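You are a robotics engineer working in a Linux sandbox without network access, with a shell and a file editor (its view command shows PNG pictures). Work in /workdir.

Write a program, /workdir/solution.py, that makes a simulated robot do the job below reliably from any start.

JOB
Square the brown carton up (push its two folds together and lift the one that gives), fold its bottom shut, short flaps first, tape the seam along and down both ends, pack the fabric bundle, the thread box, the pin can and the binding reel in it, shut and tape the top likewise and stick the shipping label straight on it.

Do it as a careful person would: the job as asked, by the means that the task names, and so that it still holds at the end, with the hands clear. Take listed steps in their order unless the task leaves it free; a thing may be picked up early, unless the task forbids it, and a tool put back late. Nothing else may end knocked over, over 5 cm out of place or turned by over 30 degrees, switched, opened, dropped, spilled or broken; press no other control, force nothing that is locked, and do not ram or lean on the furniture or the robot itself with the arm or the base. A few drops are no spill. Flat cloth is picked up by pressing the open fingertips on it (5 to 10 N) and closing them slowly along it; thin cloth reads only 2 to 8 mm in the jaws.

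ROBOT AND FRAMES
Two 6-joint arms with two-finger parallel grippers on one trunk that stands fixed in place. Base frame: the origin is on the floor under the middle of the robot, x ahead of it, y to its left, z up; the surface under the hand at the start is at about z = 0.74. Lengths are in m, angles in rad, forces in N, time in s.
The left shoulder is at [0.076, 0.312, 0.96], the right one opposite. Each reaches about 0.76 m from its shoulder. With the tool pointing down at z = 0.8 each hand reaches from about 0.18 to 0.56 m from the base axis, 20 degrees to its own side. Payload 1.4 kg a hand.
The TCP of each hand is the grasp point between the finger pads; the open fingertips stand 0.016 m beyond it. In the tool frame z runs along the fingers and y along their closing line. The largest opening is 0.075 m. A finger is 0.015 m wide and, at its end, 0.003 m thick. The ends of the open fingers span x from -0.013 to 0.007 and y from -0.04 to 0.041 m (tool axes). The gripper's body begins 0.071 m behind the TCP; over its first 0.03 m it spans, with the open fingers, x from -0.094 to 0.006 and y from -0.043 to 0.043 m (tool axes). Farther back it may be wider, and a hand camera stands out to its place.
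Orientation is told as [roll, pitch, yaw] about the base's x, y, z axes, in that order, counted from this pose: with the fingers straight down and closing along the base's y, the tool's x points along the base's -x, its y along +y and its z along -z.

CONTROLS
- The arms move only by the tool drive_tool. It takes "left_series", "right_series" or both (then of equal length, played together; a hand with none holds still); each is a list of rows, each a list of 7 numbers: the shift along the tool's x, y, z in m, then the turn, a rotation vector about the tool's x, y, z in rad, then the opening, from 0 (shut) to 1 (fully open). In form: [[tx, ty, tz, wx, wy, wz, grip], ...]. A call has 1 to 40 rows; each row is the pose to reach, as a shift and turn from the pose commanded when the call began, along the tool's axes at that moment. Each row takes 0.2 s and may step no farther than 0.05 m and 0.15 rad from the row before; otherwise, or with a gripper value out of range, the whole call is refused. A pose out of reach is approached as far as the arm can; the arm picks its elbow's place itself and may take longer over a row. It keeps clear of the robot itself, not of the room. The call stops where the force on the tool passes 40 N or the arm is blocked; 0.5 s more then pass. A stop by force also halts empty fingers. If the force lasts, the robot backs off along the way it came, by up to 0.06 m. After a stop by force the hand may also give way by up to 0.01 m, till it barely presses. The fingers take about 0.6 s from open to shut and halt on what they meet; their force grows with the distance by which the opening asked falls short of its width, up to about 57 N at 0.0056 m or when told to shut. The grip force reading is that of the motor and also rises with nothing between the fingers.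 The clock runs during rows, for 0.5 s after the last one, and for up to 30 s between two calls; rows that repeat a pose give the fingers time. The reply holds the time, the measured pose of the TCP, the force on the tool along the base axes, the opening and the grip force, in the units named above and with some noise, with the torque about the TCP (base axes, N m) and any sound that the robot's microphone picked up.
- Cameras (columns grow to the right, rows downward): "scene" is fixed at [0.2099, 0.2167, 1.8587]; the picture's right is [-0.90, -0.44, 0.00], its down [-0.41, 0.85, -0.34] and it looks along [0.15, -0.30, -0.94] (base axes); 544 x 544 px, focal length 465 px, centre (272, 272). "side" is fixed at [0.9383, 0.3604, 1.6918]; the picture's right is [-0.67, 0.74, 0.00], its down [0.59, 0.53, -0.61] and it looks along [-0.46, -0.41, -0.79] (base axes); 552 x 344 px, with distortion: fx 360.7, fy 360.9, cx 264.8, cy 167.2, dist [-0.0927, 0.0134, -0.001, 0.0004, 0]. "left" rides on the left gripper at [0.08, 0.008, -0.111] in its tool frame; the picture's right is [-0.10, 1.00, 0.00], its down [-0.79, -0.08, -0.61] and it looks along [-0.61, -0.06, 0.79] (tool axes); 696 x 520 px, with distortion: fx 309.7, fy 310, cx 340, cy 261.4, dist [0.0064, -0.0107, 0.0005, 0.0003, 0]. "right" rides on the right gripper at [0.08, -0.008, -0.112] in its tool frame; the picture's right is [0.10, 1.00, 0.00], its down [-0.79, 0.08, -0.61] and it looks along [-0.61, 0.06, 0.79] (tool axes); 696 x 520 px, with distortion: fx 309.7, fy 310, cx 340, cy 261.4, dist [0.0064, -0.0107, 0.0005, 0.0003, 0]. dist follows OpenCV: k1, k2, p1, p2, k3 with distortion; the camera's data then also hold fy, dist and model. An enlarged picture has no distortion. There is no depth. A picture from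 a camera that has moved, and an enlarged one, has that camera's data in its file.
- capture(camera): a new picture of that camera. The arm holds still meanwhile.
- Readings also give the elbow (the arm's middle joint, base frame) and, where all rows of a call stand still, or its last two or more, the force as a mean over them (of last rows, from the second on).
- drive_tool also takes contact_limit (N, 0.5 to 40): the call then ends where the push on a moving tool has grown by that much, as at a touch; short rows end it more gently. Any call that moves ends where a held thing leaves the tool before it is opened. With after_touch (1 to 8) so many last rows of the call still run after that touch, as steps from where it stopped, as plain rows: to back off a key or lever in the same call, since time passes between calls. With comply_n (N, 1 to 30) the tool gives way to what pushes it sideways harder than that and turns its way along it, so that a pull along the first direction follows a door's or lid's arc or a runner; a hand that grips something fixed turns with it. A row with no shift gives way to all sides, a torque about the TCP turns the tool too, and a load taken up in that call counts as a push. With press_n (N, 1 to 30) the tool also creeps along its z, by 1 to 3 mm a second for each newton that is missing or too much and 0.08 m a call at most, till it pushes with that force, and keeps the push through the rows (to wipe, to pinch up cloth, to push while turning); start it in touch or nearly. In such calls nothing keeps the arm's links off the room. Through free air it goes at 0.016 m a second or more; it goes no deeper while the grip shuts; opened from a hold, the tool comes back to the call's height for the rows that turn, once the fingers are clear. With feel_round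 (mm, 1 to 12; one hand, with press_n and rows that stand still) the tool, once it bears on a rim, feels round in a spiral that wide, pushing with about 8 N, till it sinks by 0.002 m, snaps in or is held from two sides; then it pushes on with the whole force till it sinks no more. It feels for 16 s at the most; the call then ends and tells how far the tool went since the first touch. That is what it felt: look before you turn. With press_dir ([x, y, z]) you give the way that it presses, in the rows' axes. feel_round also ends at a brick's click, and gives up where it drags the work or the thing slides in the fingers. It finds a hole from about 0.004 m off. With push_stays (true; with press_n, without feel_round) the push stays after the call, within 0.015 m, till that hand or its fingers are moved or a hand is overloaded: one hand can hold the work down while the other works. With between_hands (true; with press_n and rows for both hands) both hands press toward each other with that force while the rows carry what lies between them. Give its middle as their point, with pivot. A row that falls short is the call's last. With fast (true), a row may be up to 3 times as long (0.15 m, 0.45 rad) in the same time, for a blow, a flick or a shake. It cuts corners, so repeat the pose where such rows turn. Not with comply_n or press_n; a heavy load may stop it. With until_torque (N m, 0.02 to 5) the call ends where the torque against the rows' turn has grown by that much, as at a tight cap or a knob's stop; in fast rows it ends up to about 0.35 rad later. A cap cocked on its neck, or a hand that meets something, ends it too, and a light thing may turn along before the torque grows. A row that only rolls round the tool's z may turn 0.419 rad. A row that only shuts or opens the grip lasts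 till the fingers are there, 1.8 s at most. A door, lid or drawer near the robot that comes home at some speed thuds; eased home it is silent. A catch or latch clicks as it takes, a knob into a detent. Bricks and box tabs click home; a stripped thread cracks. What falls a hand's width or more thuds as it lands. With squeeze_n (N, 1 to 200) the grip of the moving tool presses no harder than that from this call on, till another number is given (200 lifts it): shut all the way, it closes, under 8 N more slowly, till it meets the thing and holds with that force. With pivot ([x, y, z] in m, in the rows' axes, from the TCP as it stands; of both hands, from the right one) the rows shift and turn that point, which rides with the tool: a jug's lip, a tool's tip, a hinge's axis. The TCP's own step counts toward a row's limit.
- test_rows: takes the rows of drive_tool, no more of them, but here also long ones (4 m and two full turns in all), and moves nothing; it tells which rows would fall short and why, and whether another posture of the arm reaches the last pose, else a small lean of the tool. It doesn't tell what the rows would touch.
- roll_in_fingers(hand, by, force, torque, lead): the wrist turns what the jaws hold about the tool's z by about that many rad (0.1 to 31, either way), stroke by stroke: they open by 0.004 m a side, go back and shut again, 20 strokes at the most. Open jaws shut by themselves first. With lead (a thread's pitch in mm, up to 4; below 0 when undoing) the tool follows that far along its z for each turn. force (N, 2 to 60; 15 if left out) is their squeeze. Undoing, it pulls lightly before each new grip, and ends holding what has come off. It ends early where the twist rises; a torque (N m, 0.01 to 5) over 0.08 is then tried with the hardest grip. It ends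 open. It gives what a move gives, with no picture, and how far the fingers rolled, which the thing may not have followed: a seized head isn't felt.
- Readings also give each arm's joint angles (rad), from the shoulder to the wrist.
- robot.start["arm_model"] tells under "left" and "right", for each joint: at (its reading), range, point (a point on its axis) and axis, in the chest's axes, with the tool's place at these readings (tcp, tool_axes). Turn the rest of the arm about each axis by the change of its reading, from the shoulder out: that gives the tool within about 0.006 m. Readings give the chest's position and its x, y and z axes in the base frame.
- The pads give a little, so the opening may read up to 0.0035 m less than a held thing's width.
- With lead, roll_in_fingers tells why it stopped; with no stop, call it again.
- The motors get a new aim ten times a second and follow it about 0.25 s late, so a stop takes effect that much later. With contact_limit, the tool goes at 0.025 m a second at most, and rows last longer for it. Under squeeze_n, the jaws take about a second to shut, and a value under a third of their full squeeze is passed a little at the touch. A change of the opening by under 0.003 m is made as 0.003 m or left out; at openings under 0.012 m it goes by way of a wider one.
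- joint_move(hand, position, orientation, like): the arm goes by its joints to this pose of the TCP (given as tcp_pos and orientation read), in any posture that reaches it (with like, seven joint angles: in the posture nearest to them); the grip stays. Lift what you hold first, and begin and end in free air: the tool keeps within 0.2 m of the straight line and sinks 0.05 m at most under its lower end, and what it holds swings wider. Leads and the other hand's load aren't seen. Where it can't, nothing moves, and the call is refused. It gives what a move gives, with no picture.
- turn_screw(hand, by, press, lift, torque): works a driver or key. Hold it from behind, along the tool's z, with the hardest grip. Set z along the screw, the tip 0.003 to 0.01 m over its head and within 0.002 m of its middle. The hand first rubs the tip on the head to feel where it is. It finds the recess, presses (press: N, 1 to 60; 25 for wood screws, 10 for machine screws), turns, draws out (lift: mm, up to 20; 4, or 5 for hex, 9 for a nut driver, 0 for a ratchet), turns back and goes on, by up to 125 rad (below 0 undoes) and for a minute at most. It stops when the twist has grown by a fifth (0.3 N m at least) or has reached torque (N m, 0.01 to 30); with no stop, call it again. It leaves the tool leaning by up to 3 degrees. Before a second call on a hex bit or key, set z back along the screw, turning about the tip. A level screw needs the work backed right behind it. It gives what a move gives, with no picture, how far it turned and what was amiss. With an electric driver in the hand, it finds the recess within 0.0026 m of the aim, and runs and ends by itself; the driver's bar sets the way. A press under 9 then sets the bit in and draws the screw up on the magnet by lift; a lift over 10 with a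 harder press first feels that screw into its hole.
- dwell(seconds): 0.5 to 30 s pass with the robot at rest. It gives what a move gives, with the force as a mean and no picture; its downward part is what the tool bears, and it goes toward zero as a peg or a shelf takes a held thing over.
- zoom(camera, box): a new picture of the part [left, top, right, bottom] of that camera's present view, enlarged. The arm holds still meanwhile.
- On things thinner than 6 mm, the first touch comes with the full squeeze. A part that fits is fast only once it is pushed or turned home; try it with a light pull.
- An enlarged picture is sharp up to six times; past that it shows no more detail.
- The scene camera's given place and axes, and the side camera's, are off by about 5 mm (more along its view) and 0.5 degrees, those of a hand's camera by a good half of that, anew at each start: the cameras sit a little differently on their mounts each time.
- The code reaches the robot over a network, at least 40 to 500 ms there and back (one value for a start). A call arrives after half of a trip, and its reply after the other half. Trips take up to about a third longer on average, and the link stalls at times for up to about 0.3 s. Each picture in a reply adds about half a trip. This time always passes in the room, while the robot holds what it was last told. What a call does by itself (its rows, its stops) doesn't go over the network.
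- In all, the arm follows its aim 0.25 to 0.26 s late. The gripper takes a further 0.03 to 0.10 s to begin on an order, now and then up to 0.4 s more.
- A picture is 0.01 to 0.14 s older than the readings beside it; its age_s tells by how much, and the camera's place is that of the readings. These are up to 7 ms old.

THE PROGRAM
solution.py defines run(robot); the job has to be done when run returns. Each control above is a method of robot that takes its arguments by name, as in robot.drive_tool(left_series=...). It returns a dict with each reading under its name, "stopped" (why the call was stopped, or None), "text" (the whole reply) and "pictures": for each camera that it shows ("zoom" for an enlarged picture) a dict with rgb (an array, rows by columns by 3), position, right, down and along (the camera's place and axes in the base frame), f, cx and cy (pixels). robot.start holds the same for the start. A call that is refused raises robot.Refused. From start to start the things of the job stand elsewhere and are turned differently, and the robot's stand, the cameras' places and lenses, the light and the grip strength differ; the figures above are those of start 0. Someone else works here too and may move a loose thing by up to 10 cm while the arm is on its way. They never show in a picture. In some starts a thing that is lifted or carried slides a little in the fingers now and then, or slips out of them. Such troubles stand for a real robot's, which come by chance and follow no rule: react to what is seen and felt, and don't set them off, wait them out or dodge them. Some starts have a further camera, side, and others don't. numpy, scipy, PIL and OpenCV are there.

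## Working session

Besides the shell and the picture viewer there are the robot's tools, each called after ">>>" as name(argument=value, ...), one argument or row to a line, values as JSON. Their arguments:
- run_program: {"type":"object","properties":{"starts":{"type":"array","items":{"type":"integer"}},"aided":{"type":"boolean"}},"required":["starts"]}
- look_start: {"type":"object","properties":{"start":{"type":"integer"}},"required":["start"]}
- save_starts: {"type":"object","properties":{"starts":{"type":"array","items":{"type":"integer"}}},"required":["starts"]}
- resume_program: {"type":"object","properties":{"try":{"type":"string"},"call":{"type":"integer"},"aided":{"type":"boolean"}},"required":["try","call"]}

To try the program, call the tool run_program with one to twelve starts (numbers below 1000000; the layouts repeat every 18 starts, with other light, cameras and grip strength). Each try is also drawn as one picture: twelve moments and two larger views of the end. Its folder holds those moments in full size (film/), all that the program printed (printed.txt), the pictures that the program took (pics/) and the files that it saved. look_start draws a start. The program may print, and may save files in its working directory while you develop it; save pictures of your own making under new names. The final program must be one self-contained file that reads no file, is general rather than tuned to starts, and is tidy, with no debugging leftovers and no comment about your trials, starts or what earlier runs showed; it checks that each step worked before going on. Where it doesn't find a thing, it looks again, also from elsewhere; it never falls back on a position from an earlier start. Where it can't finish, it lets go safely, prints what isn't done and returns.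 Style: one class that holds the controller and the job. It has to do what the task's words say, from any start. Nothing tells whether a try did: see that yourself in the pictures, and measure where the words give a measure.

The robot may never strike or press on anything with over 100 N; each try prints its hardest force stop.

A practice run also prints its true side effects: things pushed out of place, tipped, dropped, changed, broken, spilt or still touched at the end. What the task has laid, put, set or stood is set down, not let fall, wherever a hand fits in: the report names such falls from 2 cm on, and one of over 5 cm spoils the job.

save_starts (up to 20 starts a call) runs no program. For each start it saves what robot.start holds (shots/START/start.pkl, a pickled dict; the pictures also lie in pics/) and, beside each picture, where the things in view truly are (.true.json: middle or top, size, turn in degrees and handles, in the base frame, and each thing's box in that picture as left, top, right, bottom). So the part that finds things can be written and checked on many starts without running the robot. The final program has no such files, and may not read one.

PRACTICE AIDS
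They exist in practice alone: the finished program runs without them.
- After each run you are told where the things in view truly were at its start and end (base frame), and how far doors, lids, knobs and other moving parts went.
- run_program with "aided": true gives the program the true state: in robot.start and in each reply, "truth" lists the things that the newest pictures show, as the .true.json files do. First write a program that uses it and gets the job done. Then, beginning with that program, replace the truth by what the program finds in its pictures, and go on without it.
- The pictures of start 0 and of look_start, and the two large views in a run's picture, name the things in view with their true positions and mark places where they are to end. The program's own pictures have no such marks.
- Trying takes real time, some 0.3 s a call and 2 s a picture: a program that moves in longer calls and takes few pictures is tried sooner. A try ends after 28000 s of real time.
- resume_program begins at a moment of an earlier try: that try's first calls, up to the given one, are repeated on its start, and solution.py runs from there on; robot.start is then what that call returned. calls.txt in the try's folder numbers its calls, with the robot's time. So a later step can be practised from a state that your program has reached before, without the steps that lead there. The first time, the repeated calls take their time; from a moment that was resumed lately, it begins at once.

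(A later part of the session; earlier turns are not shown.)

>>> run_program(
  starts=[300,301,302,303,304,305,306,307,308,309,310,311],
)

```text
start 300: the program ran to its end; ended at 1078 s after 509 calls; force stops 0; side effects: none; picture: runs/109_start300/film.png
truly, at the start (base frame, m): fabric bundle middle [0.444, 0.317, 0.756], turned -88.0 degrees; brown carton inside top [0.491, 0.115, 0.821], turned -92.0 degrees; thread box middle [0.534, 0.31, 0.755], turned -98.0 degrees; pin can middle [0.394, -0.249, 0.753], turned -139.0 degrees; binding reel middle [0.389, -0.336, 0.757], turned 57.0 degrees; shipping label middle [0.625, 0.311, 0.815], turned -92.0 degrees; brown carton left bottom flap middle [0.45, 0.14, 0.748], turned to 0.0 degrees (shut 90.0, open 0.0); brown carton back bottom flap middle [0.439, -0.039, 0.751], turned to 0.0 degrees (shut 90.0, open 0.0); brown carton front bottom flap middle [0.445, 0.117, 0.742], turned to 0.0 degrees (shut 90.0, open 0.0); brown carton right bottom flap middle [0.442, -0.063, 0.744], turned to -0.0 degrees (shut 90.0, open 0.0); brown carton left wall middle [0.53, 0.137, 0.748], turned to 2.0 degrees (shut 90.0, open 0.0); brown carton back wall middle [0.522, -0.043, 0.751], turned to 178.0 degrees (shut 90.0, open 0.0); brown carton right wall middle [0.521, -0.066, 0.744], turned to 2.0 degrees (shut 90.0, open 0.0); brown carton left top flap middle [0.609, 0.133, 0.748], turned to 0.0 degrees (shut 90.0, open 0.0); brown carton front top flap middle [0.612, 0.11, 0.742], turned to 0.0 degrees (shut 90.0, open 0.0); label feeder middle [0.651, 0.31, 0.777], turned -92.0 degrees
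truly, at the end (base frame, m): brown carton middle [0.524, 0.011, 0.785], turned -71.0 degrees; fabric bundle middle [0.474, 0.03, 0.763], turned 108.0 degrees; brown carton inside top [0.448, -0.015, 0.748], turned -71.0 degrees; thread box middle [0.411, 0.013, 0.762], turned -74.0 degrees; pin can middle [0.507, -0.062, 0.76], turned 55.0 degrees; binding reel middle [0.447, -0.067, 0.764], turned 165.0 degrees; shipping label middle [0.413, -0.023, 0.831], turned -161.0 degrees
truly, parts that move: brown carton left bottom flap turns from 90 (shut) to 0 (open) degrees: 0 at the start, 0 to 145.1 on the way, 89.7 at the end; brown carton back bottom flap turns from 90 (shut) to 0 (open) degrees: 0 at the start, -7 to 90.3 on the way, 90 at the end; brown carton front bottom flap turns from 90 (shut) to 0 (open) degrees: 0 at the start, -3.8 to 90.3 on the way, 90 at the end; brown carton right bottom flap turns from 90 (shut) to 0 (open) degrees: -0 at the start, -0.7 to 146.4 on the way, 89.7 at the end; brown carton left wall turns from 90 (shut) to 0 (open) degrees: 2 at the start, 2 to 135 on the way, 89.8 at the end; brown carton back wall turns from 90 (shut) to 0 (open) degrees: 178 at the start, 45 to 178 on the way, 90.2 at the end; brown carton right wall turns from 90 (shut) to 0 (open) degrees: 2 at the start, 2 to 135 on the way, 89.8 at the end; brown carton left top flap turns from 90 (shut) to 0 (open) degrees: 0 at the start, -1.2 to 123.6 on the way, 89.9 at the end

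start 301: the program ran to its end; ended at 1184 s after 532 calls; force stops 1, the hardest at 40 N; side effects: none; picture: runs/109_start301/film.png
truly, at the start (base frame, m): brown carton middle [0.491, -0.038, 0.742], turned -88.0 degrees; fabric bundle middle [0.422, 0.314, 0.756], turned -84.0 degrees; brown carton inside top [0.454, -0.039, 0.821], turned -88.0 degrees; thread box middle [0.502, 0.275, 0.755], turned -89.0 degrees; pin can middle [0.34, -0.222, 0.753], turned -51.0 degrees; binding reel middle [0.329, -0.363, 0.757], turned 93.0 degrees; shipping label middle [0.608, 0.28, 0.815], turned -102.0 degrees; brown carton back bottom flap middle [0.414, -0.197, 0.751], turned to 0.0 degrees (shut 90.0, open 0.0); brown carton front bottom flap middle [0.408, -0.041, 0.742], turned to 0.0 degrees (shut 90.0, open 0.0); brown carton left bottom flap middle [0.411, -0.017, 0.748], turned to 0.0 degrees (shut 90.0, open 0.0); brown carton right bottom flap middle [0.419, -0.22, 0.744], turned to -0.0 degrees (shut 90.0, open 0.0); brown carton back wall middle [0.498, -0.193, 0.751], turned to 178.0 degrees (shut 90.0, open 0.0); brown carton left wall middle [0.49, -0.014, 0.748], turned to 2.0 degrees (shut 90.0, open 0.0); brown carton right wall middle [0.498, -0.217, 0.744], turned to 2.0 degrees (shut 90.0, open 0.0); brown carton back top flap middle [0.581, -0.19, 0.751], turned to 0.0 degrees (shut 90.0, open 0.0); brown carton left top flap middle [0.57, -0.011, 0.748], turned to 0.0 degrees (shut 90.0, open 0.0)
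truly, at the end (base frame, m): brown carton middle [0.53, 0.007, 0.785], turned -65.0 degrees; fabric bundle middle [0.479, 0.024, 0.763], turned 113.0 degrees; brown carton inside top [0.458, -0.026, 0.748], turned -65.0 degrees; thread box middle [0.422, 0.002, 0.762], turned 113.0 degrees; pin can middle [0.522, -0.064, 0.76], turned -57.0 degrees; binding reel middle [0.464, -0.075, 0.764], turned -155.0 degrees; shipping label middle [0.421, -0.036, 0.831], turned -155.0 degrees
truly, parts that move: brown carton back bottom flap turns from 90 (shut) to 0 (open) degrees: 0 at the start, -8.1 to 90.3 on the way, 90 at the end; brown carton front bottom flap turns from 90 (shut) to 0 (open) degrees: 0 at the start, -4.9 to 90.3 on the way, 90 at the end; brown carton left bottom flap turns from 90 (shut) to 0 (open) degrees: 0 at the start, -0.4 to 143.5 on the way, 89.7 at the end; brown carton right bottom flap turns from 90 (shut) to 0 (open) degrees: -0 at the start, -0 to 146.7 on the way, 89.7 at the end; brown carton back wall turns from 90 (shut) to 0 (open) degrees: 178 at the start, 45 to 178 on the way, 90.3 at the end; brown carton left wall turns from 90 (shut) to 0 (open) degrees: 2 at the start, 2 to 135 on the way, 89.7 at the end; brown carton right wall turns from 90 (shut) to 0 (open) degrees: 2 at the start, 2 to 135 on the way, 89.7 at the end; brown carton back top flap turns from 90 (shut) to 0 (open) degrees: 0 at the start, -7.1 to 90.3 on the way, 90.2 at the end
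Trying again, as a move was stopped in row 3 (right hand): the force on the tool passed its limit at 40 N (the readings are from after the stop); the commanded pose is now the measured one.

start 302: the program ran to its end; ended at 1126 s after 511 calls; force stops 0; side effects: none; picture: runs/109_start302/film.png
truly, at the start (base frame, m): brown carton middle [0.516, 0.067, 0.742], turned -67.0 degrees; fabric bundle middle [0.509, 0.45, 0.756], turned 23.0 degrees; brown carton inside top [0.481, 0.053, 0.821], turned -67.0 degrees; thread box middle [0.574, 0.257, 0.755], turned -94.0 degrees; pin can middle [0.399, -0.131, 0.753], turned 34.0 degrees; binding reel middle [0.38, -0.292, 0.757], turned -103.0 degrees; shipping label middle [0.696, 0.252, 0.815], turned -69.0 degrees; brown carton back bottom flap middle [0.499, -0.109, 0.751], turned to 0.0 degrees (shut 90.0, open 0.0); brown carton front bottom flap middle [0.439, 0.035, 0.742], turned to 0.0 degrees (shut 90.0, open 0.0); brown carton right bottom flap middle [0.511, -0.129, 0.744], turned to -0.0 degrees (shut 90.0, open 0.0); brown carton left bottom flap middle [0.433, 0.059, 0.748], turned to 0.0 degrees (shut 90.0, open 0.0); brown carton left wall middle [0.507, 0.089, 0.748], turned to 2.0 degrees (shut 90.0, open 0.0); brown carton back wall middle [0.576, -0.077, 0.751], turned to 178.0 degrees (shut 90.0, open 0.0); brown carton left top flap middle [0.58, 0.12, 0.748], turned to 0.0 degrees (shut 90.0, open 0.0); brown carton front top flap middle [0.593, 0.099, 0.742], turned to 0.0 degrees (shut 90.0, open 0.0); brown carton back top flap middle [0.653, -0.045, 0.751], turned to 0.0 degrees (shut 90.0, open 0.0)
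truly, at the end (base frame, m): brown carton middle [0.531, 0.015, 0.785], turned -69.0 degrees; fabric bundle middle [0.482, 0.031, 0.763], turned -70.0 degrees; brown carton inside top [0.456, -0.013, 0.748], turned -69.0 degrees; thread box middle [0.42, 0.014, 0.762], turned 113.0 degrees; pin can middle [0.52, -0.057, 0.76], turned -41.0 degrees; binding reel middle [0.458, -0.062, 0.764], turned 6.0 degrees; shipping label middle [0.419, -0.023, 0.831], turned -159.0 degrees
truly, parts that move: brown carton back bottom flap turns from 90 (shut) to 0 (open) degrees: 0 at the start, -7.6 to 90.3 on the way, 90 at the end; brown carton front bottom flap turns from 90 (shut) to 0 (open) degrees: 0 at the start, -3.3 to 90.3 on the way, 90 at the end; brown carton right bottom flap turns from 90 (shut) to 0 (open) degrees: -0 at the start, -0 to 143.7 on the way, 89.8 at the end; brown carton left bottom flap turns from 90 (shut) to 0 (open) degrees: 0 at the start, -0.5 to 143.6 on the way, 89.7 at the end; brown carton left wall turns from 90 (shut) to 0 (open) degrees: 2 at the start, 2 to 135 on the way, 89.8 at the end; brown carton back wall turns from 90 (shut) to 0 (open) degrees: 178 at the start, 45 to 178 on the way, 90.2 at the end; brown carton left top flap turns from 90 (shut) to 0 (open) degrees: 0 at the start, -1.5 to 123.6 on the way, 89.9 at the end; brown carton front top flap turns from 90 (shut) to 0 (open) degrees: 0 at the start, -15.9 to 90.3 on the way, 90.2 at the end

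start 303: the program ran to its end; ended at 1080 s after 528 calls; force stops 0; side effects: none; picture: runs/109_start303/film.png
truly, at the start (base frame, m): brown carton middle [0.459, -0.006, 0.742], turned -102.0 degrees; fabric bundle middle [0.628, 0.018, 0.756], turned 80.0 degrees; brown carton inside top [0.422, 0.002, 0.821], turned -102.0 degrees; thread box middle [0.497, 0.188, 0.755], turned -108.0 degrees; pin can middle [0.3, -0.307, 0.753], turned -102.0 degrees; binding reel middle [0.244, -0.455, 0.757], turned 177.0 degrees; shipping label middle [0.587, 0.174, 0.815], turned -102.0 degrees; brown carton back bottom flap middle [0.345, -0.141, 0.751], turned to 0.0 degrees (shut 90.0, open 0.0); brown carton back wall middle [0.427, -0.158, 0.751], turned to 178.0 degrees (shut 90.0, open 0.0); brown carton front bottom flap middle [0.378, 0.012, 0.742], turned to 0.0 degrees (shut 90.0, open 0.0); brown carton back top flap middle [0.508, -0.175, 0.751], turned to 0.0 degrees (shut 90.0, open 0.0); brown carton left bottom flap middle [0.386, 0.034, 0.748], turned to 0.0 degrees (shut 90.0, open 0.0); brown carton left wall middle [0.464, 0.018, 0.748], turned to 2.0 degrees (shut 90.0, open 0.0); brown carton front top flap middle [0.541, -0.023, 0.742], turned to 0.0 degrees (shut 90.0, open 0.0); brown carton left top flap middle [0.542, 0.001, 0.748], turned to 0.0 degrees (shut 90.0, open 0.0); red tape gun middle [0.508, -0.398, 0.769], turned -2.0 degrees
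truly, at the end (base frame, m): brown carton middle [0.534, -0.069, 0.785], turned -66.0 degrees; fabric bundle middle [0.472, -0.062, 0.763], turned -68.0 degrees; brown carton inside top [0.461, -0.102, 0.748], turned -66.0 degrees; thread box middle [0.408, -0.103, 0.762], turned 116.0 degrees; pin can middle [0.503, -0.16, 0.76], turned -69.0 degrees; binding reel middle [0.446, -0.187, 0.764], turned -131.0 degrees; shipping label middle [0.425, -0.115, 0.831], turned -156.0 degrees
truly, parts that move: brown carton back bottom flap turns from 90 (shut) to 0 (open) degrees: 0 at the start, -7.3 to 90.3 on the way, 90 at the end; brown carton back wall turns from 90 (shut) to 0 (open) degrees: 178 at the start, 45 to 178 on the way, 90.3 at the end; brown carton front bottom flap turns from 90 (shut) to 0 (open) degrees: 0 at the start, -5.5 to 90.3 on the way, 90 at the end; brown carton back top flap turns from 90 (shut) to 0 (open) degrees: 0 at the start, -6 to 90.3 on the way, 90.2 at the end; brown carton left bottom flap turns from 90 (shut) to 0 (open) degrees: 0 at the start, -0.4 to 139.6 on the way, 89.7 at the end; brown carton left wall turns from 90 (shut) to 0 (open) degrees: 2 at the start, 2 to 135 on the way, 89.7 at the end; brown carton front top flap turns from 90 (shut) to 0 (open) degrees: 0 at the start, -16.3 to 90.3 on the way, 90.2 at the end; brown carton left top flap turns from 90 (shut) to 0 (open) degrees: 0 at the start, -1.5 to 122.8 on the way, 89.9 at the end
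Trying again, as a thing has slipped out of the jaws.
Trying again, as a thing has slipped out of the jaws.

start 304: the program ran to its end; ended at 1001 s after 500 calls; force stops 0; side effects: none; picture: runs/109_start304/film.png
truly, at the start (base frame, m): fabric bundle middle [0.419, 0.29, 0.756], turned -94.0 degrees; brown carton inside top [0.447, 0.085, 0.821], turned -98.0 degrees; thread box middle [0.508, 0.275, 0.755], turned -104.0 degrees; pin can middle [0.347, -0.233, 0.753], turned -98.0 degrees; binding reel middle [0.34, -0.339, 0.757], turned -108.0 degrees; shipping label middle [0.599, 0.268, 0.815], turned -98.0 degrees; brown carton back bottom flap middle [0.38, -0.064, 0.751], turned to 0.0 degrees (shut 90.0, open 0.0); brown carton back wall middle [0.462, -0.075, 0.751], turned to 178.0 degrees (shut 90.0, open 0.0); brown carton front bottom flap middle [0.401, 0.091, 0.742], turned to 0.0 degrees (shut 90.0, open 0.0); brown carton back top flap middle [0.545, -0.086, 0.751], turned to 0.0 degrees (shut 90.0, open 0.0); brown carton left bottom flap middle [0.408, 0.114, 0.748], turned to 0.0 degrees (shut 90.0, open 0.0); brown carton left wall middle [0.487, 0.103, 0.748], turned to 2.0 degrees (shut 90.0, open 0.0); brown carton front top flap middle [0.566, 0.068, 0.742], turned to 0.0 degrees (shut 90.0, open 0.0); brown carton left top flap middle [0.566, 0.092, 0.748], turned to 0.0 degrees (shut 90.0, open 0.0); red tape gun middle [0.56, -0.309, 0.769], turned 2.0 degrees; label feeder middle [0.624, 0.264, 0.777], turned -98.0 degrees
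truly, at the end (base frame, m): brown carton middle [0.522, 0.005, 0.785], turned -66.0 degrees; fabric bundle middle [0.469, 0.02, 0.763], turned 111.0 degrees; brown carton inside top [0.449, -0.027, 0.748], turned -66.0 degrees; thread box middle [0.411, -0.002, 0.762], turned -67.0 degrees; pin can middle [0.512, -0.063, 0.76], turned -105.0 degrees; binding reel middle [0.45, -0.076, 0.764], turned 5.0 degrees; shipping label middle [0.415, -0.042, 0.831], turned -157.0 degrees
truly, parts that move: brown carton back bottom flap turns from 90 (shut) to 0 (open) degrees: 0 at the start, -7.5 to 90.3 on the way, 90 at the end; brown carton back wall turns from 90 (shut) to 0 (open) degrees: 178 at the start, 45 to 178 on the way, 90.2 at the end; brown carton front bottom flap turns from 90 (shut) to 0 (open) degrees: 0 at the start, -3.8 to 90.3 on the way, 90 at the end; brown carton back top flap turns from 90 (shut) to 0 (open) degrees: 0 at the start, -6.5 to 90.3 on the way, 90.2 at the end; brown carton left bottom flap turns from 90 (shut) to 0 (open) degrees: 0 at the start, 0 to 145.7 on the way, 89.7 at the end; brown carton left wall turns from 90 (shut) to 0 (open) degrees: 2 at the start, 2 to 135 on the way, 89.8 at the end; brown carton front top flap turns from 90 (shut) to 0 (open) degrees: 0 at the start, -12.5 to 90.3 on the way, 90.2 at the end; brown carton left top flap turns from 90 (shut) to 0 (open) degrees: 0 at the start, -1.3 to 123.6 on the way, 89.9 at the end

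start 305: the program ran to its end; ended at 1045 s after 505 calls; force stops 0; side effects: none; picture: runs/109_start305/film.png
truly, at the start (base frame, m): brown carton middle [0.473, 0.062, 0.742], turned -107.0 degrees; fabric bundle middle [0.392, 0.315, 0.756], turned -156.0 degrees; brown carton inside top [0.437, 0.073, 0.821], turned -107.0 degrees; thread box middle [0.502, 0.271, 0.755], turned -95.0 degrees; pin can middle [0.314, -0.215, 0.753], turned -69.0 degrees; binding reel middle [0.297, -0.307, 0.757], turned -115.0 degrees; shipping label middle [0.596, 0.237, 0.815], turned -97.0 degrees; brown carton back bottom flap middle [0.347, -0.062, 0.751], turned to 0.0 degrees (shut 90.0, open 0.0); brown carton left bottom flap middle [0.404, 0.108, 0.748], turned to 0.0 degrees (shut 90.0, open 0.0); brown carton front bottom flap middle [0.393, 0.087, 0.742], turned to 0.0 degrees (shut 90.0, open 0.0); brown carton back wall middle [0.426, -0.087, 0.751], turned to 178.0 degrees (shut 90.0, open 0.0); brown carton left wall middle [0.48, 0.085, 0.748], turned to 2.0 degrees (shut 90.0, open 0.0); brown carton back top flap middle [0.506, -0.111, 0.751], turned to 0.0 degrees (shut 90.0, open 0.0); brown carton left top flap middle [0.556, 0.061, 0.748], turned to 0.0 degrees (shut 90.0, open 0.0); label feeder middle [0.622, 0.233, 0.777], turned -97.0 degrees; brown carton front top flap middle [0.552, 0.037, 0.742], turned to 0.0 degrees (shut 90.0, open 0.0)
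truly, at the end (base frame, m): brown carton middle [0.53, -0.013, 0.785], turned -66.0 degrees; fabric bundle middle [0.479, 0.004, 0.763], turned 113.0 degrees; brown carton inside top [0.457, -0.045, 0.748], turned -66.0 degrees; thread box middle [0.421, -0.025, 0.762], turned 113.0 degrees; pin can middle [0.521, -0.086, 0.76], turned 149.0 degrees; binding reel middle [0.459, -0.096, 0.764], turned -3.0 degrees; shipping label middle [0.424, -0.061, 0.831], turned -156.0 degrees
truly, parts that move: brown carton back bottom flap turns from 90 (shut) to 0 (open) degrees: 0 at the start, -7.3 to 90.3 on the way, 90 at the end; brown carton left bottom flap turns from 90 (shut) to 0 (open) degrees: 0 at the start, 0 to 146.1 on the way, 89.7 at the end; brown carton front bottom flap turns from 90 (shut) to 0 (open) degrees: 0 at the start, -3.3 to 90.3 on the way, 90 at the end; brown carton back wall turns from 90 (shut) to 0 (open) degrees: 178 at the start, 45 to 178 on the way, 90.4 at the end; brown carton left wall turns from 90 (shut) to 0 (open) degrees: 2 at the start, 2 to 135 on the way, 89.6 at the end; brown carton back top flap turns from 90 (shut) to 0 (open) degrees: 0 at the start, -5.4 to 90.3 on the way, 90.2 at the end; brown carton left top flap turns from 90 (shut) to 0 (open) degrees: 0 at the start, -1.5 to 123.6 on the way, 89.9 at the end; brown carton front top flap turns from 90 (shut) to 0 (open) degrees: 0 at the start, -13.7 to 90.3 on the way, 90.2 at the end
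Trying again, as the binding reel has moved.

start 306: the program ran to its end; ended at 994 s after 484 calls; force stops 0; side effects: none; picture: runs/109_start306/film.png
truly, at the start (base frame, m): brown carton middle [0.461, 0.054, 0.742], turned -98.0 degrees; fabric bundle middle [0.379, 0.241, 0.756], turned -48.0 degrees; brown carton inside top [0.424, 0.059, 0.821], turned -98.0 degrees; thread box middle [0.493, 0.341, 0.755], turned -98.0 degrees; pin can middle [0.317, -0.277, 0.753], turned -61.0 degrees; binding reel middle [0.306, -0.437, 0.757], turned 66.0 degrees; shipping label middle [0.575, 0.243, 0.815], turned -98.0 degrees; brown carton back bottom flap middle [0.358, -0.09, 0.751], turned to 0.0 degrees (shut 90.0, open 0.0); brown carton back wall middle [0.441, -0.101, 0.751], turned to 178.0 degrees (shut 90.0, open 0.0); brown carton front bottom flap middle [0.379, 0.065, 0.742], turned to 0.0 degrees (shut 90.0, open 0.0); brown carton left bottom flap middle [0.385, 0.088, 0.748], turned to 0.0 degrees (shut 90.0, open 0.0); brown carton back top flap middle [0.523, -0.111, 0.751], turned to 0.0 degrees (shut 90.0, open 0.0); brown carton left wall middle [0.464, 0.077, 0.748], turned to 2.0 degrees (shut 90.0, open 0.0); brown carton front top flap middle [0.544, 0.043, 0.742], turned to 0.0 degrees (shut 90.0, open 0.0); brown carton left top flap middle [0.543, 0.067, 0.748], turned to 0.0 degrees (shut 90.0, open 0.0); red tape gun middle [0.54, -0.334, 0.769], turned 2.0 degrees
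truly, at the end (base frame, m): brown carton middle [0.531, -0.015, 0.785], turned -66.0 degrees; fabric bundle middle [0.478, 0.001, 0.763], turned -69.0 degrees; brown carton inside top [0.458, -0.047, 0.748], turned -66.0 degrees; thread box middle [0.418, -0.017, 0.762], turned 112.0 degrees; pin can middle [0.522, -0.086, 0.76], turned -39.0 degrees; binding reel middle [0.46, -0.098, 0.764], turned 143.0 degrees; shipping label middle [0.423, -0.06, 0.831], turned -156.0 degrees
truly, parts that move: brown carton back bottom flap turns from 90 (shut) to 0 (open) degrees: 0 at the start, -7.5 to 90.3 on the way, 90 at the end; brown carton back wall turns from 90 (shut) to 0 (open) degrees: 178 at the start, 45 to 178 on the way, 90.3 at the end; brown carton front bottom flap turns from 90 (shut) to 0 (open) degrees: 0 at the start, -4.1 to 90.3 on the way, 90 at the end; brown carton left bottom flap turns from 90 (shut) to 0 (open) degrees: 0 at the start, 0 to 145.1 on the way, 89.7 at the end; brown carton back top flap turns from 90 (shut) to 0 (open) degrees: 0 at the start, -6.8 to 90.3 on the way, 90.2 at the end; brown carton left wall turns from 90 (shut) to 0 (open) degrees: 2 at the start, 2 to 135 on the way, 89.7 at the end; brown carton front top flap turns from 90 (shut) to 0 (open) degrees: 0 at the start, -12.1 to 90.3 on the way, 90.2 at the end; brown carton left top flap turns from 90 (shut) to 0 (open) degrees: 0 at the start, -1.5 to 121.7 on the way, 89.9 at the end
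Trying again, as the fabric bundle has moved.

start 307: the program ran to its end; ended at 1084 s after 548 calls; force stops 0; side effects: none; picture: runs/109_start307/film.png
truly, at the start (base frame, m): brown carton middle [0.429, 0.179, 0.742], turned -57.0 degrees; fabric bundle middle [0.266, 0.421, 0.756], turned -73.0 degrees; brown carton inside top [0.397, 0.158, 0.821], turned -57.0 degrees; thread box middle [0.398, 0.448, 0.755], turned -110.0 degrees; pin can middle [0.427, -0.296, 0.753], turned -135.0 degrees; binding reel middle [0.397, -0.186, 0.757], turned 115.0 degrees; shipping label middle [0.538, 0.451, 0.815], turned -113.0 degrees; brown carton front bottom flap middle [0.359, 0.134, 0.742], turned to 0.0 degrees (shut 90.0, open 0.0); brown carton back bottom flap middle [0.443, 0.002, 0.751], turned to 0.0 degrees (shut 90.0, open 0.0); brown carton left bottom flap middle [0.349, 0.156, 0.748], turned to 0.0 degrees (shut 90.0, open 0.0); brown carton right bottom flap middle [0.459, -0.015, 0.744], turned to -0.0 degrees (shut 90.0, open 0.0); brown carton left wall middle [0.416, 0.199, 0.748], turned to 2.0 degrees (shut 90.0, open 0.0); brown carton back wall middle [0.513, 0.048, 0.751], turned to 178.0 degrees (shut 90.0, open 0.0); brown carton left top flap middle [0.483, 0.242, 0.748], turned to 0.0 degrees (shut 90.0, open 0.0); brown carton front top flap middle [0.499, 0.224, 0.742], turned to 0.0 degrees (shut 90.0, open 0.0); brown carton back top flap middle [0.583, 0.093, 0.751], turned to 0.0 degrees (shut 90.0, open 0.0)
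truly, at the end (base frame, m): brown carton middle [0.533, 0.072, 0.785], turned -69.0 degrees; fabric bundle middle [0.479, 0.088, 0.763], turned 108.0 degrees; brown carton inside top [0.459, 0.043, 0.748], turned -69.0 degrees; thread box middle [0.42, 0.071, 0.762], turned 108.0 degrees; pin can middle [0.521, 0.001, 0.76], turned -172.0 degrees; binding reel middle [0.456, -0.005, 0.764], turned -167.0 degrees; shipping label middle [0.426, 0.026, 0.831], turned -159.0 degrees
truly, parts that move: brown carton front bottom flap turns from 90 (shut) to 0 (open) degrees: 0 at the start, -3.9 to 90.3 on the way, 90 at the end; brown carton back bottom flap turns from 90 (shut) to 0 (open) degrees: 0 at the start, -7.4 to 90.3 on the way, 90 at the end; brown carton left bottom flap turns from 90 (shut) to 0 (open) degrees: 0 at the start, 0 to 147.4 on the way, 89.7 at the end; brown carton right bottom flap turns from 90 (shut) to 0 (open) degrees: -0 at the start, -0.5 to 142.6 on the way, 89.9 at the end; brown carton left wall turns from 90 (shut) to 0 (open) degrees: 2 at the start, 2 to 135 on the way, 89.8 at the end; brown carton back wall turns from 90 (shut) to 0 (open) degrees: 178 at the start, 45 to 178 on the way, 90.2 at the end; brown carton left top flap turns from 90 (shut) to 0 (open) degrees: 0 at the start, -1.2 to 123.6 on the way, 89.9 at the end; brown carton front top flap turns from 90 (shut) to 0 (open) degrees: 0 at the start, -13.3 to 90.3 on the way, 90.2 at the end
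Trying again, as a thing has slipped out of the jaws.

start 308: the program ran to its end; ended at 1110 s after 544 calls; force stops 0; side effects: none; picture: runs/109_start308/film.png
truly, at the start (base frame, m): brown carton middle [0.49, 0.083, 0.742], turned -75.0 degrees; fabric bundle middle [0.476, 0.303, 0.756], turned 105.0 degrees; brown carton inside top [0.454, 0.073, 0.821], turned -75.0 degrees; thread box middle [0.567, 0.275, 0.755], turned -106.0 degrees; pin can middle [0.44, -0.234, 0.753], turned -104.0 degrees; binding reel middle [0.41, -0.359, 0.757], turned -60.0 degrees; shipping label middle [0.651, 0.254, 0.815], turned -96.0 degrees; brown carton back bottom flap middle [0.451, -0.09, 0.751], turned to 0.0 degrees (shut 90.0, open 0.0); brown carton front bottom flap middle [0.41, 0.061, 0.742], turned to 0.0 degrees (shut 90.0, open 0.0); brown carton left bottom flap middle [0.408, 0.084, 0.748], turned to 0.0 degrees (shut 90.0, open 0.0); brown carton back wall middle [0.532, -0.068, 0.751], turned to 178.0 degrees (shut 90.0, open 0.0); brown carton left wall middle [0.484, 0.105, 0.748], turned to 2.0 degrees (shut 90.0, open 0.0); brown carton back top flap middle [0.612, -0.046, 0.751], turned to 0.0 degrees (shut 90.0, open 0.0); brown carton front top flap middle [0.571, 0.105, 0.742], turned to 0.0 degrees (shut 90.0, open 0.0); brown carton left top flap middle [0.561, 0.126, 0.748], turned to 0.0 degrees (shut 90.0, open 0.0); red tape gun middle [0.658, -0.269, 0.769], turned 12.0 degrees
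truly, at the end (base frame, m): brown carton middle [0.528, 0.006, 0.785], turned -67.0 degrees; fabric bundle middle [0.476, 0.019, 0.763], turned -69.0 degrees; brown carton inside top [0.454, -0.025, 0.748], turned -67.0 degrees; thread box middle [0.416, 0.001, 0.762], turned 112.0 degrees; pin can middle [0.52, -0.069, 0.76], turned 68.0 degrees; shipping label middle [0.419, -0.038, 0.831], turned -157.0 degrees; red tape gun middle [0.481, -0.477, 0.769], turned -111.0 degrees
truly, parts that move: brown carton back bottom flap turns from 90 (shut) to 0 (open) degrees: 0 at the start, -8.2 to 90.3 on the way, 90 at the end; brown carton front bottom flap turns from 90 (shut) to 0 (open) degrees: 0 at the start, -4.6 to 90.3 on the way, 90 at the end; brown carton left bottom flap turns from 90 (shut) to 0 (open) degrees: 0 at the start, -0.2 to 137 on the way, 89.7 at the end; brown carton back wall turns from 90 (shut) to 0 (open) degrees: 178 at the start, 45 to 178 on the way, 90.2 at the end; brown carton left wall turns from 90 (shut) to 0 (open) degrees: 2 at the start, 2 to 135 on the way, 89.8 at the end; brown carton back top flap turns from 90 (shut) to 0 (open) degrees: 0 at the start, -7 to 90.3 on the way, 90.2 at the end; brown carton front top flap turns from 90 (shut) to 0 (open) degrees: 0 at the start, -14 to 90.3 on the way, 90.2 at the end; brown carton left top flap turns from 90 (shut) to 0 (open) degrees: 0 at the start, -3.8 to 118.8 on the way, 89.9 at the end
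Trying again, as the jaws have missed the pin can.
Trying again, as the tape gun has moved.
Trying again, as the tape gun has moved.
Trying again, as the tape gun has moved.
Stopped, as the tape gun has moved. Still to do: put the tape gun back.

start 309: the program ran to its end; ended at 1327 s after 638 calls; force stops 0; side effects: none; picture: runs/109_start309/film.png
truly, at the start (base frame, m): brown carton middle [0.545, -0.106, 0.742], turned -126.0 degrees; fabric bundle middle [0.432, 0.191, 0.756], turned -159.0 degrees; brown carton inside top [0.514, -0.084, 0.821], turned -126.0 degrees; thread box middle [0.42, 0.054, 0.755], turned -120.0 degrees; pin can middle [0.344, -0.315, 0.753], turned -68.0 degrees; binding reel middle [0.292, -0.455, 0.757], turned 132.0 degrees; shipping label middle [0.659, 0.099, 0.815], turned -133.0 degrees; brown carton back bottom flap middle [0.386, -0.183, 0.751], turned to 0.0 degrees (shut 90.0, open 0.0); brown carton back wall middle [0.453, -0.232, 0.751], turned to 178.0 degrees (shut 90.0, open 0.0); brown carton front bottom flap middle [0.477, -0.057, 0.742], turned to 0.0 degrees (shut 90.0, open 0.0); brown carton back top flap middle [0.52, -0.281, 0.751], turned to 0.0 degrees (shut 90.0, open 0.0); brown carton left bottom flap middle [0.494, -0.04, 0.748], turned to 0.0 degrees (shut 90.0, open 0.0); brown carton left wall middle [0.558, -0.087, 0.748], turned to 2.0 degrees (shut 90.0, open 0.0); brown carton front top flap middle [0.612, -0.155, 0.742], turned to 0.0 degrees (shut 90.0, open 0.0); brown carton left top flap middle [0.623, -0.133, 0.748], turned to 0.0 degrees (shut 90.0, open 0.0)
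truly, at the end (base frame, m): brown carton middle [0.532, -0.032, 0.785], turned -65.0 degrees; fabric bundle middle [0.482, -0.018, 0.763], turned 114.0 degrees; brown carton inside top [0.46, -0.066, 0.748], turned -65.0 degrees; thread box middle [0.421, -0.04, 0.762], turned 114.0 degrees; pin can middle [0.525, -0.105, 0.76], turned 43.0 degrees; binding reel middle [0.462, -0.118, 0.764], turned 156.0 degrees; shipping label middle [0.424, -0.077, 0.831], turned -155.0 degrees
truly, parts that move: brown carton back bottom flap turns from 90 (shut) to 0 (open) degrees: 0 at the start, -7.1 to 90.3 on the way, 90 at the end; brown carton back wall turns from 90 (shut) to 0 (open) degrees: 178 at the start, 45 to 178 on the way, 90.3 at the end; brown carton front bottom flap turns from 90 (shut) to 0 (open) degrees: 0 at the start, -5.8 to 90.3 on the way, 90 at the end; brown carton back top flap turns from 90 (shut) to 0 (open) degrees: 0 at the start, -6.5 to 90.3 on the way, 90.2 at the end; brown carton left bottom flap turns from 90 (shut) to 0 (open) degrees: 0 at the start, 0 to 142.9 on the way, 89.7 at the end; brown carton left wall turns from 90 (shut) to 0 (open) degrees: 2 at the start, 2 to 135 on the way, 89.7 at the end; brown carton front top flap turns from 90 (shut) to 0 (open) degrees: 0 at the start, -13.6 to 90.3 on the way, 90.2 at the end; brown carton left top flap turns from 90 (shut) to 0 (open) degrees: 0 at the start, -1.2 to 120.6 on the way, 89.9 at the end
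Trying again, as a thing has slipped out of the jaws.
Trying again, as the tape gun is nowhere to be seen.
Trying again, as the tape gun is nowhere to be seen.
Trying again, as the tape gun is nowhere to be seen.
Stopped, as the tape gun is nowhere to be seen. Still to do: put the tape gun back.

start 310: the program ran to its end; ended at 523 s after 290 calls; force stops 1, the hardest at 40 N; side effects: none; picture: runs/109_start310/film.png
truly, at the start (base frame, m): brown carton middle [0.449, 0.078, 0.742], turned -89.0 degrees; fabric bundle middle [0.431, 0.345, 0.756], turned -139.0 degrees; brown carton inside top [0.411, 0.078, 0.821], turned -89.0 degrees; thread box middle [0.568, 0.265, 0.755], turned -95.0 degrees; pin can middle [0.378, -0.235, 0.753], turned -85.0 degrees; binding reel middle [0.378, -0.338, 0.757], turned -12.0 degrees; shipping label middle [0.672, 0.247, 0.815], turned -115.0 degrees; brown carton back bottom flap middle [0.368, -0.079, 0.751], turned to 0.0 degrees (shut 90.0, open 0.0); brown carton back wall middle [0.451, -0.077, 0.751], turned to 178.0 degrees (shut 90.0, open 0.0); brown carton front bottom flap middle [0.366, 0.077, 0.742], turned to 0.0 degrees (shut 90.0, open 0.0); brown carton left bottom flap middle [0.369, 0.101, 0.748], turned to 0.0 degrees (shut 90.0, open 0.0); brown carton back top flap middle [0.534, -0.076, 0.751], turned to 0.0 degrees (shut 90.0, open 0.0); brown carton left wall middle [0.449, 0.102, 0.748], turned to 2.0 degrees (shut 90.0, open 0.0); brown carton front top flap middle [0.532, 0.08, 0.742], turned to 0.0 degrees (shut 90.0, open 0.0); brown carton left top flap middle [0.528, 0.103, 0.748], turned to 0.0 degrees (shut 90.0, open 0.0); red tape gun middle [0.599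, -0.28, 0.769], turned 1.0 degrees
truly, at the end (base frame, m): brown carton middle [0.378, -0.058, 0.862], turned -37.0 degrees; fabric bundle middle [0.431, 0.345, 0.756], turned -139.0 degrees; brown carton inside top [0.426, 0.005, 0.9], turned -37.0 degrees; thread box middle [0.568, 0.265, 0.755], turned -95.0 degrees; pin can middle [0.378, -0.235, 0.753], turned -85.0 degrees; binding reel middle [0.378, -0.338, 0.757], turned -12.0 degrees; shipping label middle [0.672, 0.247, 0.815], turned -115.0 degrees; red tape gun middle [0.439, -0.44, 0.769], turned -120.0 degrees
truly, parts that move: brown carton back bottom flap turns from 90 (shut) to 0 (open) degrees: 0 at the start, -8.5 to 90.3 on the way, 53 at the end; brown carton back wall turns from 90 (shut) to 0 (open) degrees: 178 at the start, 45 to 178 on the way, 90.7 at the end; brown carton front bottom flap turns from 90 (shut) to 0 (open) degrees: 0 at the start, -1.5 to 90.3 on the way, 49.6 at the end; brown carton left bottom flap turns from 90 (shut) to 0 (open) degrees: 0 at the start, -0.5 to 121.1 on the way, 87.6 at the end; brown carton back top flap turns from 90 (shut) to 0 (open) degrees: 0 at the start, 0 to 3.7 on the way, 1.1 at the end; brown carton left wall turns from 90 (shut) to 0 (open) degrees: 2 at the start, 2 to 135 on the way, 89.3 at the end; brown carton front top flap turns from 90 (shut) to 0 (open) degrees: 0 at the start, -3.3 to 2.3 on the way, 0.4 at the end; brown carton left top flap turns from 90 (shut) to 0 (open) degrees: 0 at the start, -1.3 to 0.3 on the way, -1.3 at the end
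Trying again, as a move was stopped in row 3 (right hand): the force on the tool passed its limit at 40 N (the readings are from after the stop); the commanded pose is now the measured one.
Trying again, as the long flaps do not lie level.
Trying again, as the long flaps do not lie level.
Trying again, as the long flaps do not lie level.
Stopped, as the long flaps do not lie level. Still to do: tape its bottom, pack it, shut its top, tape its top, stick the label on, put the tape gun back.

start 311: the program ran to its end; ended at 1222 s after 542 calls; force stops 0; side effects: none; picture: runs/109_start311/film.png
truly, at the start (base frame, m): fabric bundle middle [0.415, 0.359, 0.756], turned 75.0 degrees; brown carton inside top [0.462, 0.164, 0.821], turned -90.0 degrees; thread box middle [0.518, 0.42, 0.755], turned -93.0 degrees; pin can middle [0.438, -0.167, 0.753], turned -144.0 degrees; binding reel middle [0.44, -0.312, 0.757], turned 58.0 degrees; shipping label middle [0.635, 0.4, 0.815], turned -76.0 degrees
truly, at the end (base frame, m): brown carton middle [0.523, 0.005, 0.785], turned -70.0 degrees; fabric bundle middle [0.475, 0.024, 0.763], turned -69.0 degrees; brown carton inside top [0.448, -0.023, 0.748], turned -70.0 degrees; thread box middle [0.411, 0.007, 0.762], turned 110.0 degrees; pin can middle [0.51, -0.069, 0.76], turned 146.0 degrees; binding reel middle [0.447, -0.072, 0.764], turned 136.0 degrees; shipping label middle [0.412, -0.031, 0.831], turned -160.0 degrees
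truly, parts that move: brown carton left bottom flap turns from 90 (shut) to 0 (open) degrees: 0 at the start, 0 to 146.1 on the way, 89.7 at the end; brown carton front bottom flap turns from 90 (shut) to 0 (open) degrees: 0 at the start, -3.4 to 90.3 on the way, 90 at the end; brown carton left wall turns from 90 (shut) to 0 (open) degrees: 2 at the start, 2 to 135 on the way, 89.4 at the end; brown carton left top flap turns from 90 (shut) to 0 (open) degrees: 0 at the start, -1.1 to 123.6 on the way, 89.9 at the end; brown carton front top flap turns from 90 (shut) to 0 (open) degrees: 0 at the start, -13.6 to 90.3 on the way, 90.2 at the end; brown carton back bottom flap turns from 90 (shut) to 0 (open) degrees: 0 at the start, -7.3 to 90.3 on the way, 90 at the end; brown carton back wall turns from 90 (shut) to 0 (open) degrees: 178 at the start, 45 to 178 on the way, 90.6 at the end; brown carton right bottom flap turns from 90 (shut) to 0 (open) degrees: -0 at the start, -0.6 to 145.9 on the way, 89.7 at the end
Trying again, as the tape does not cover the seam.
```

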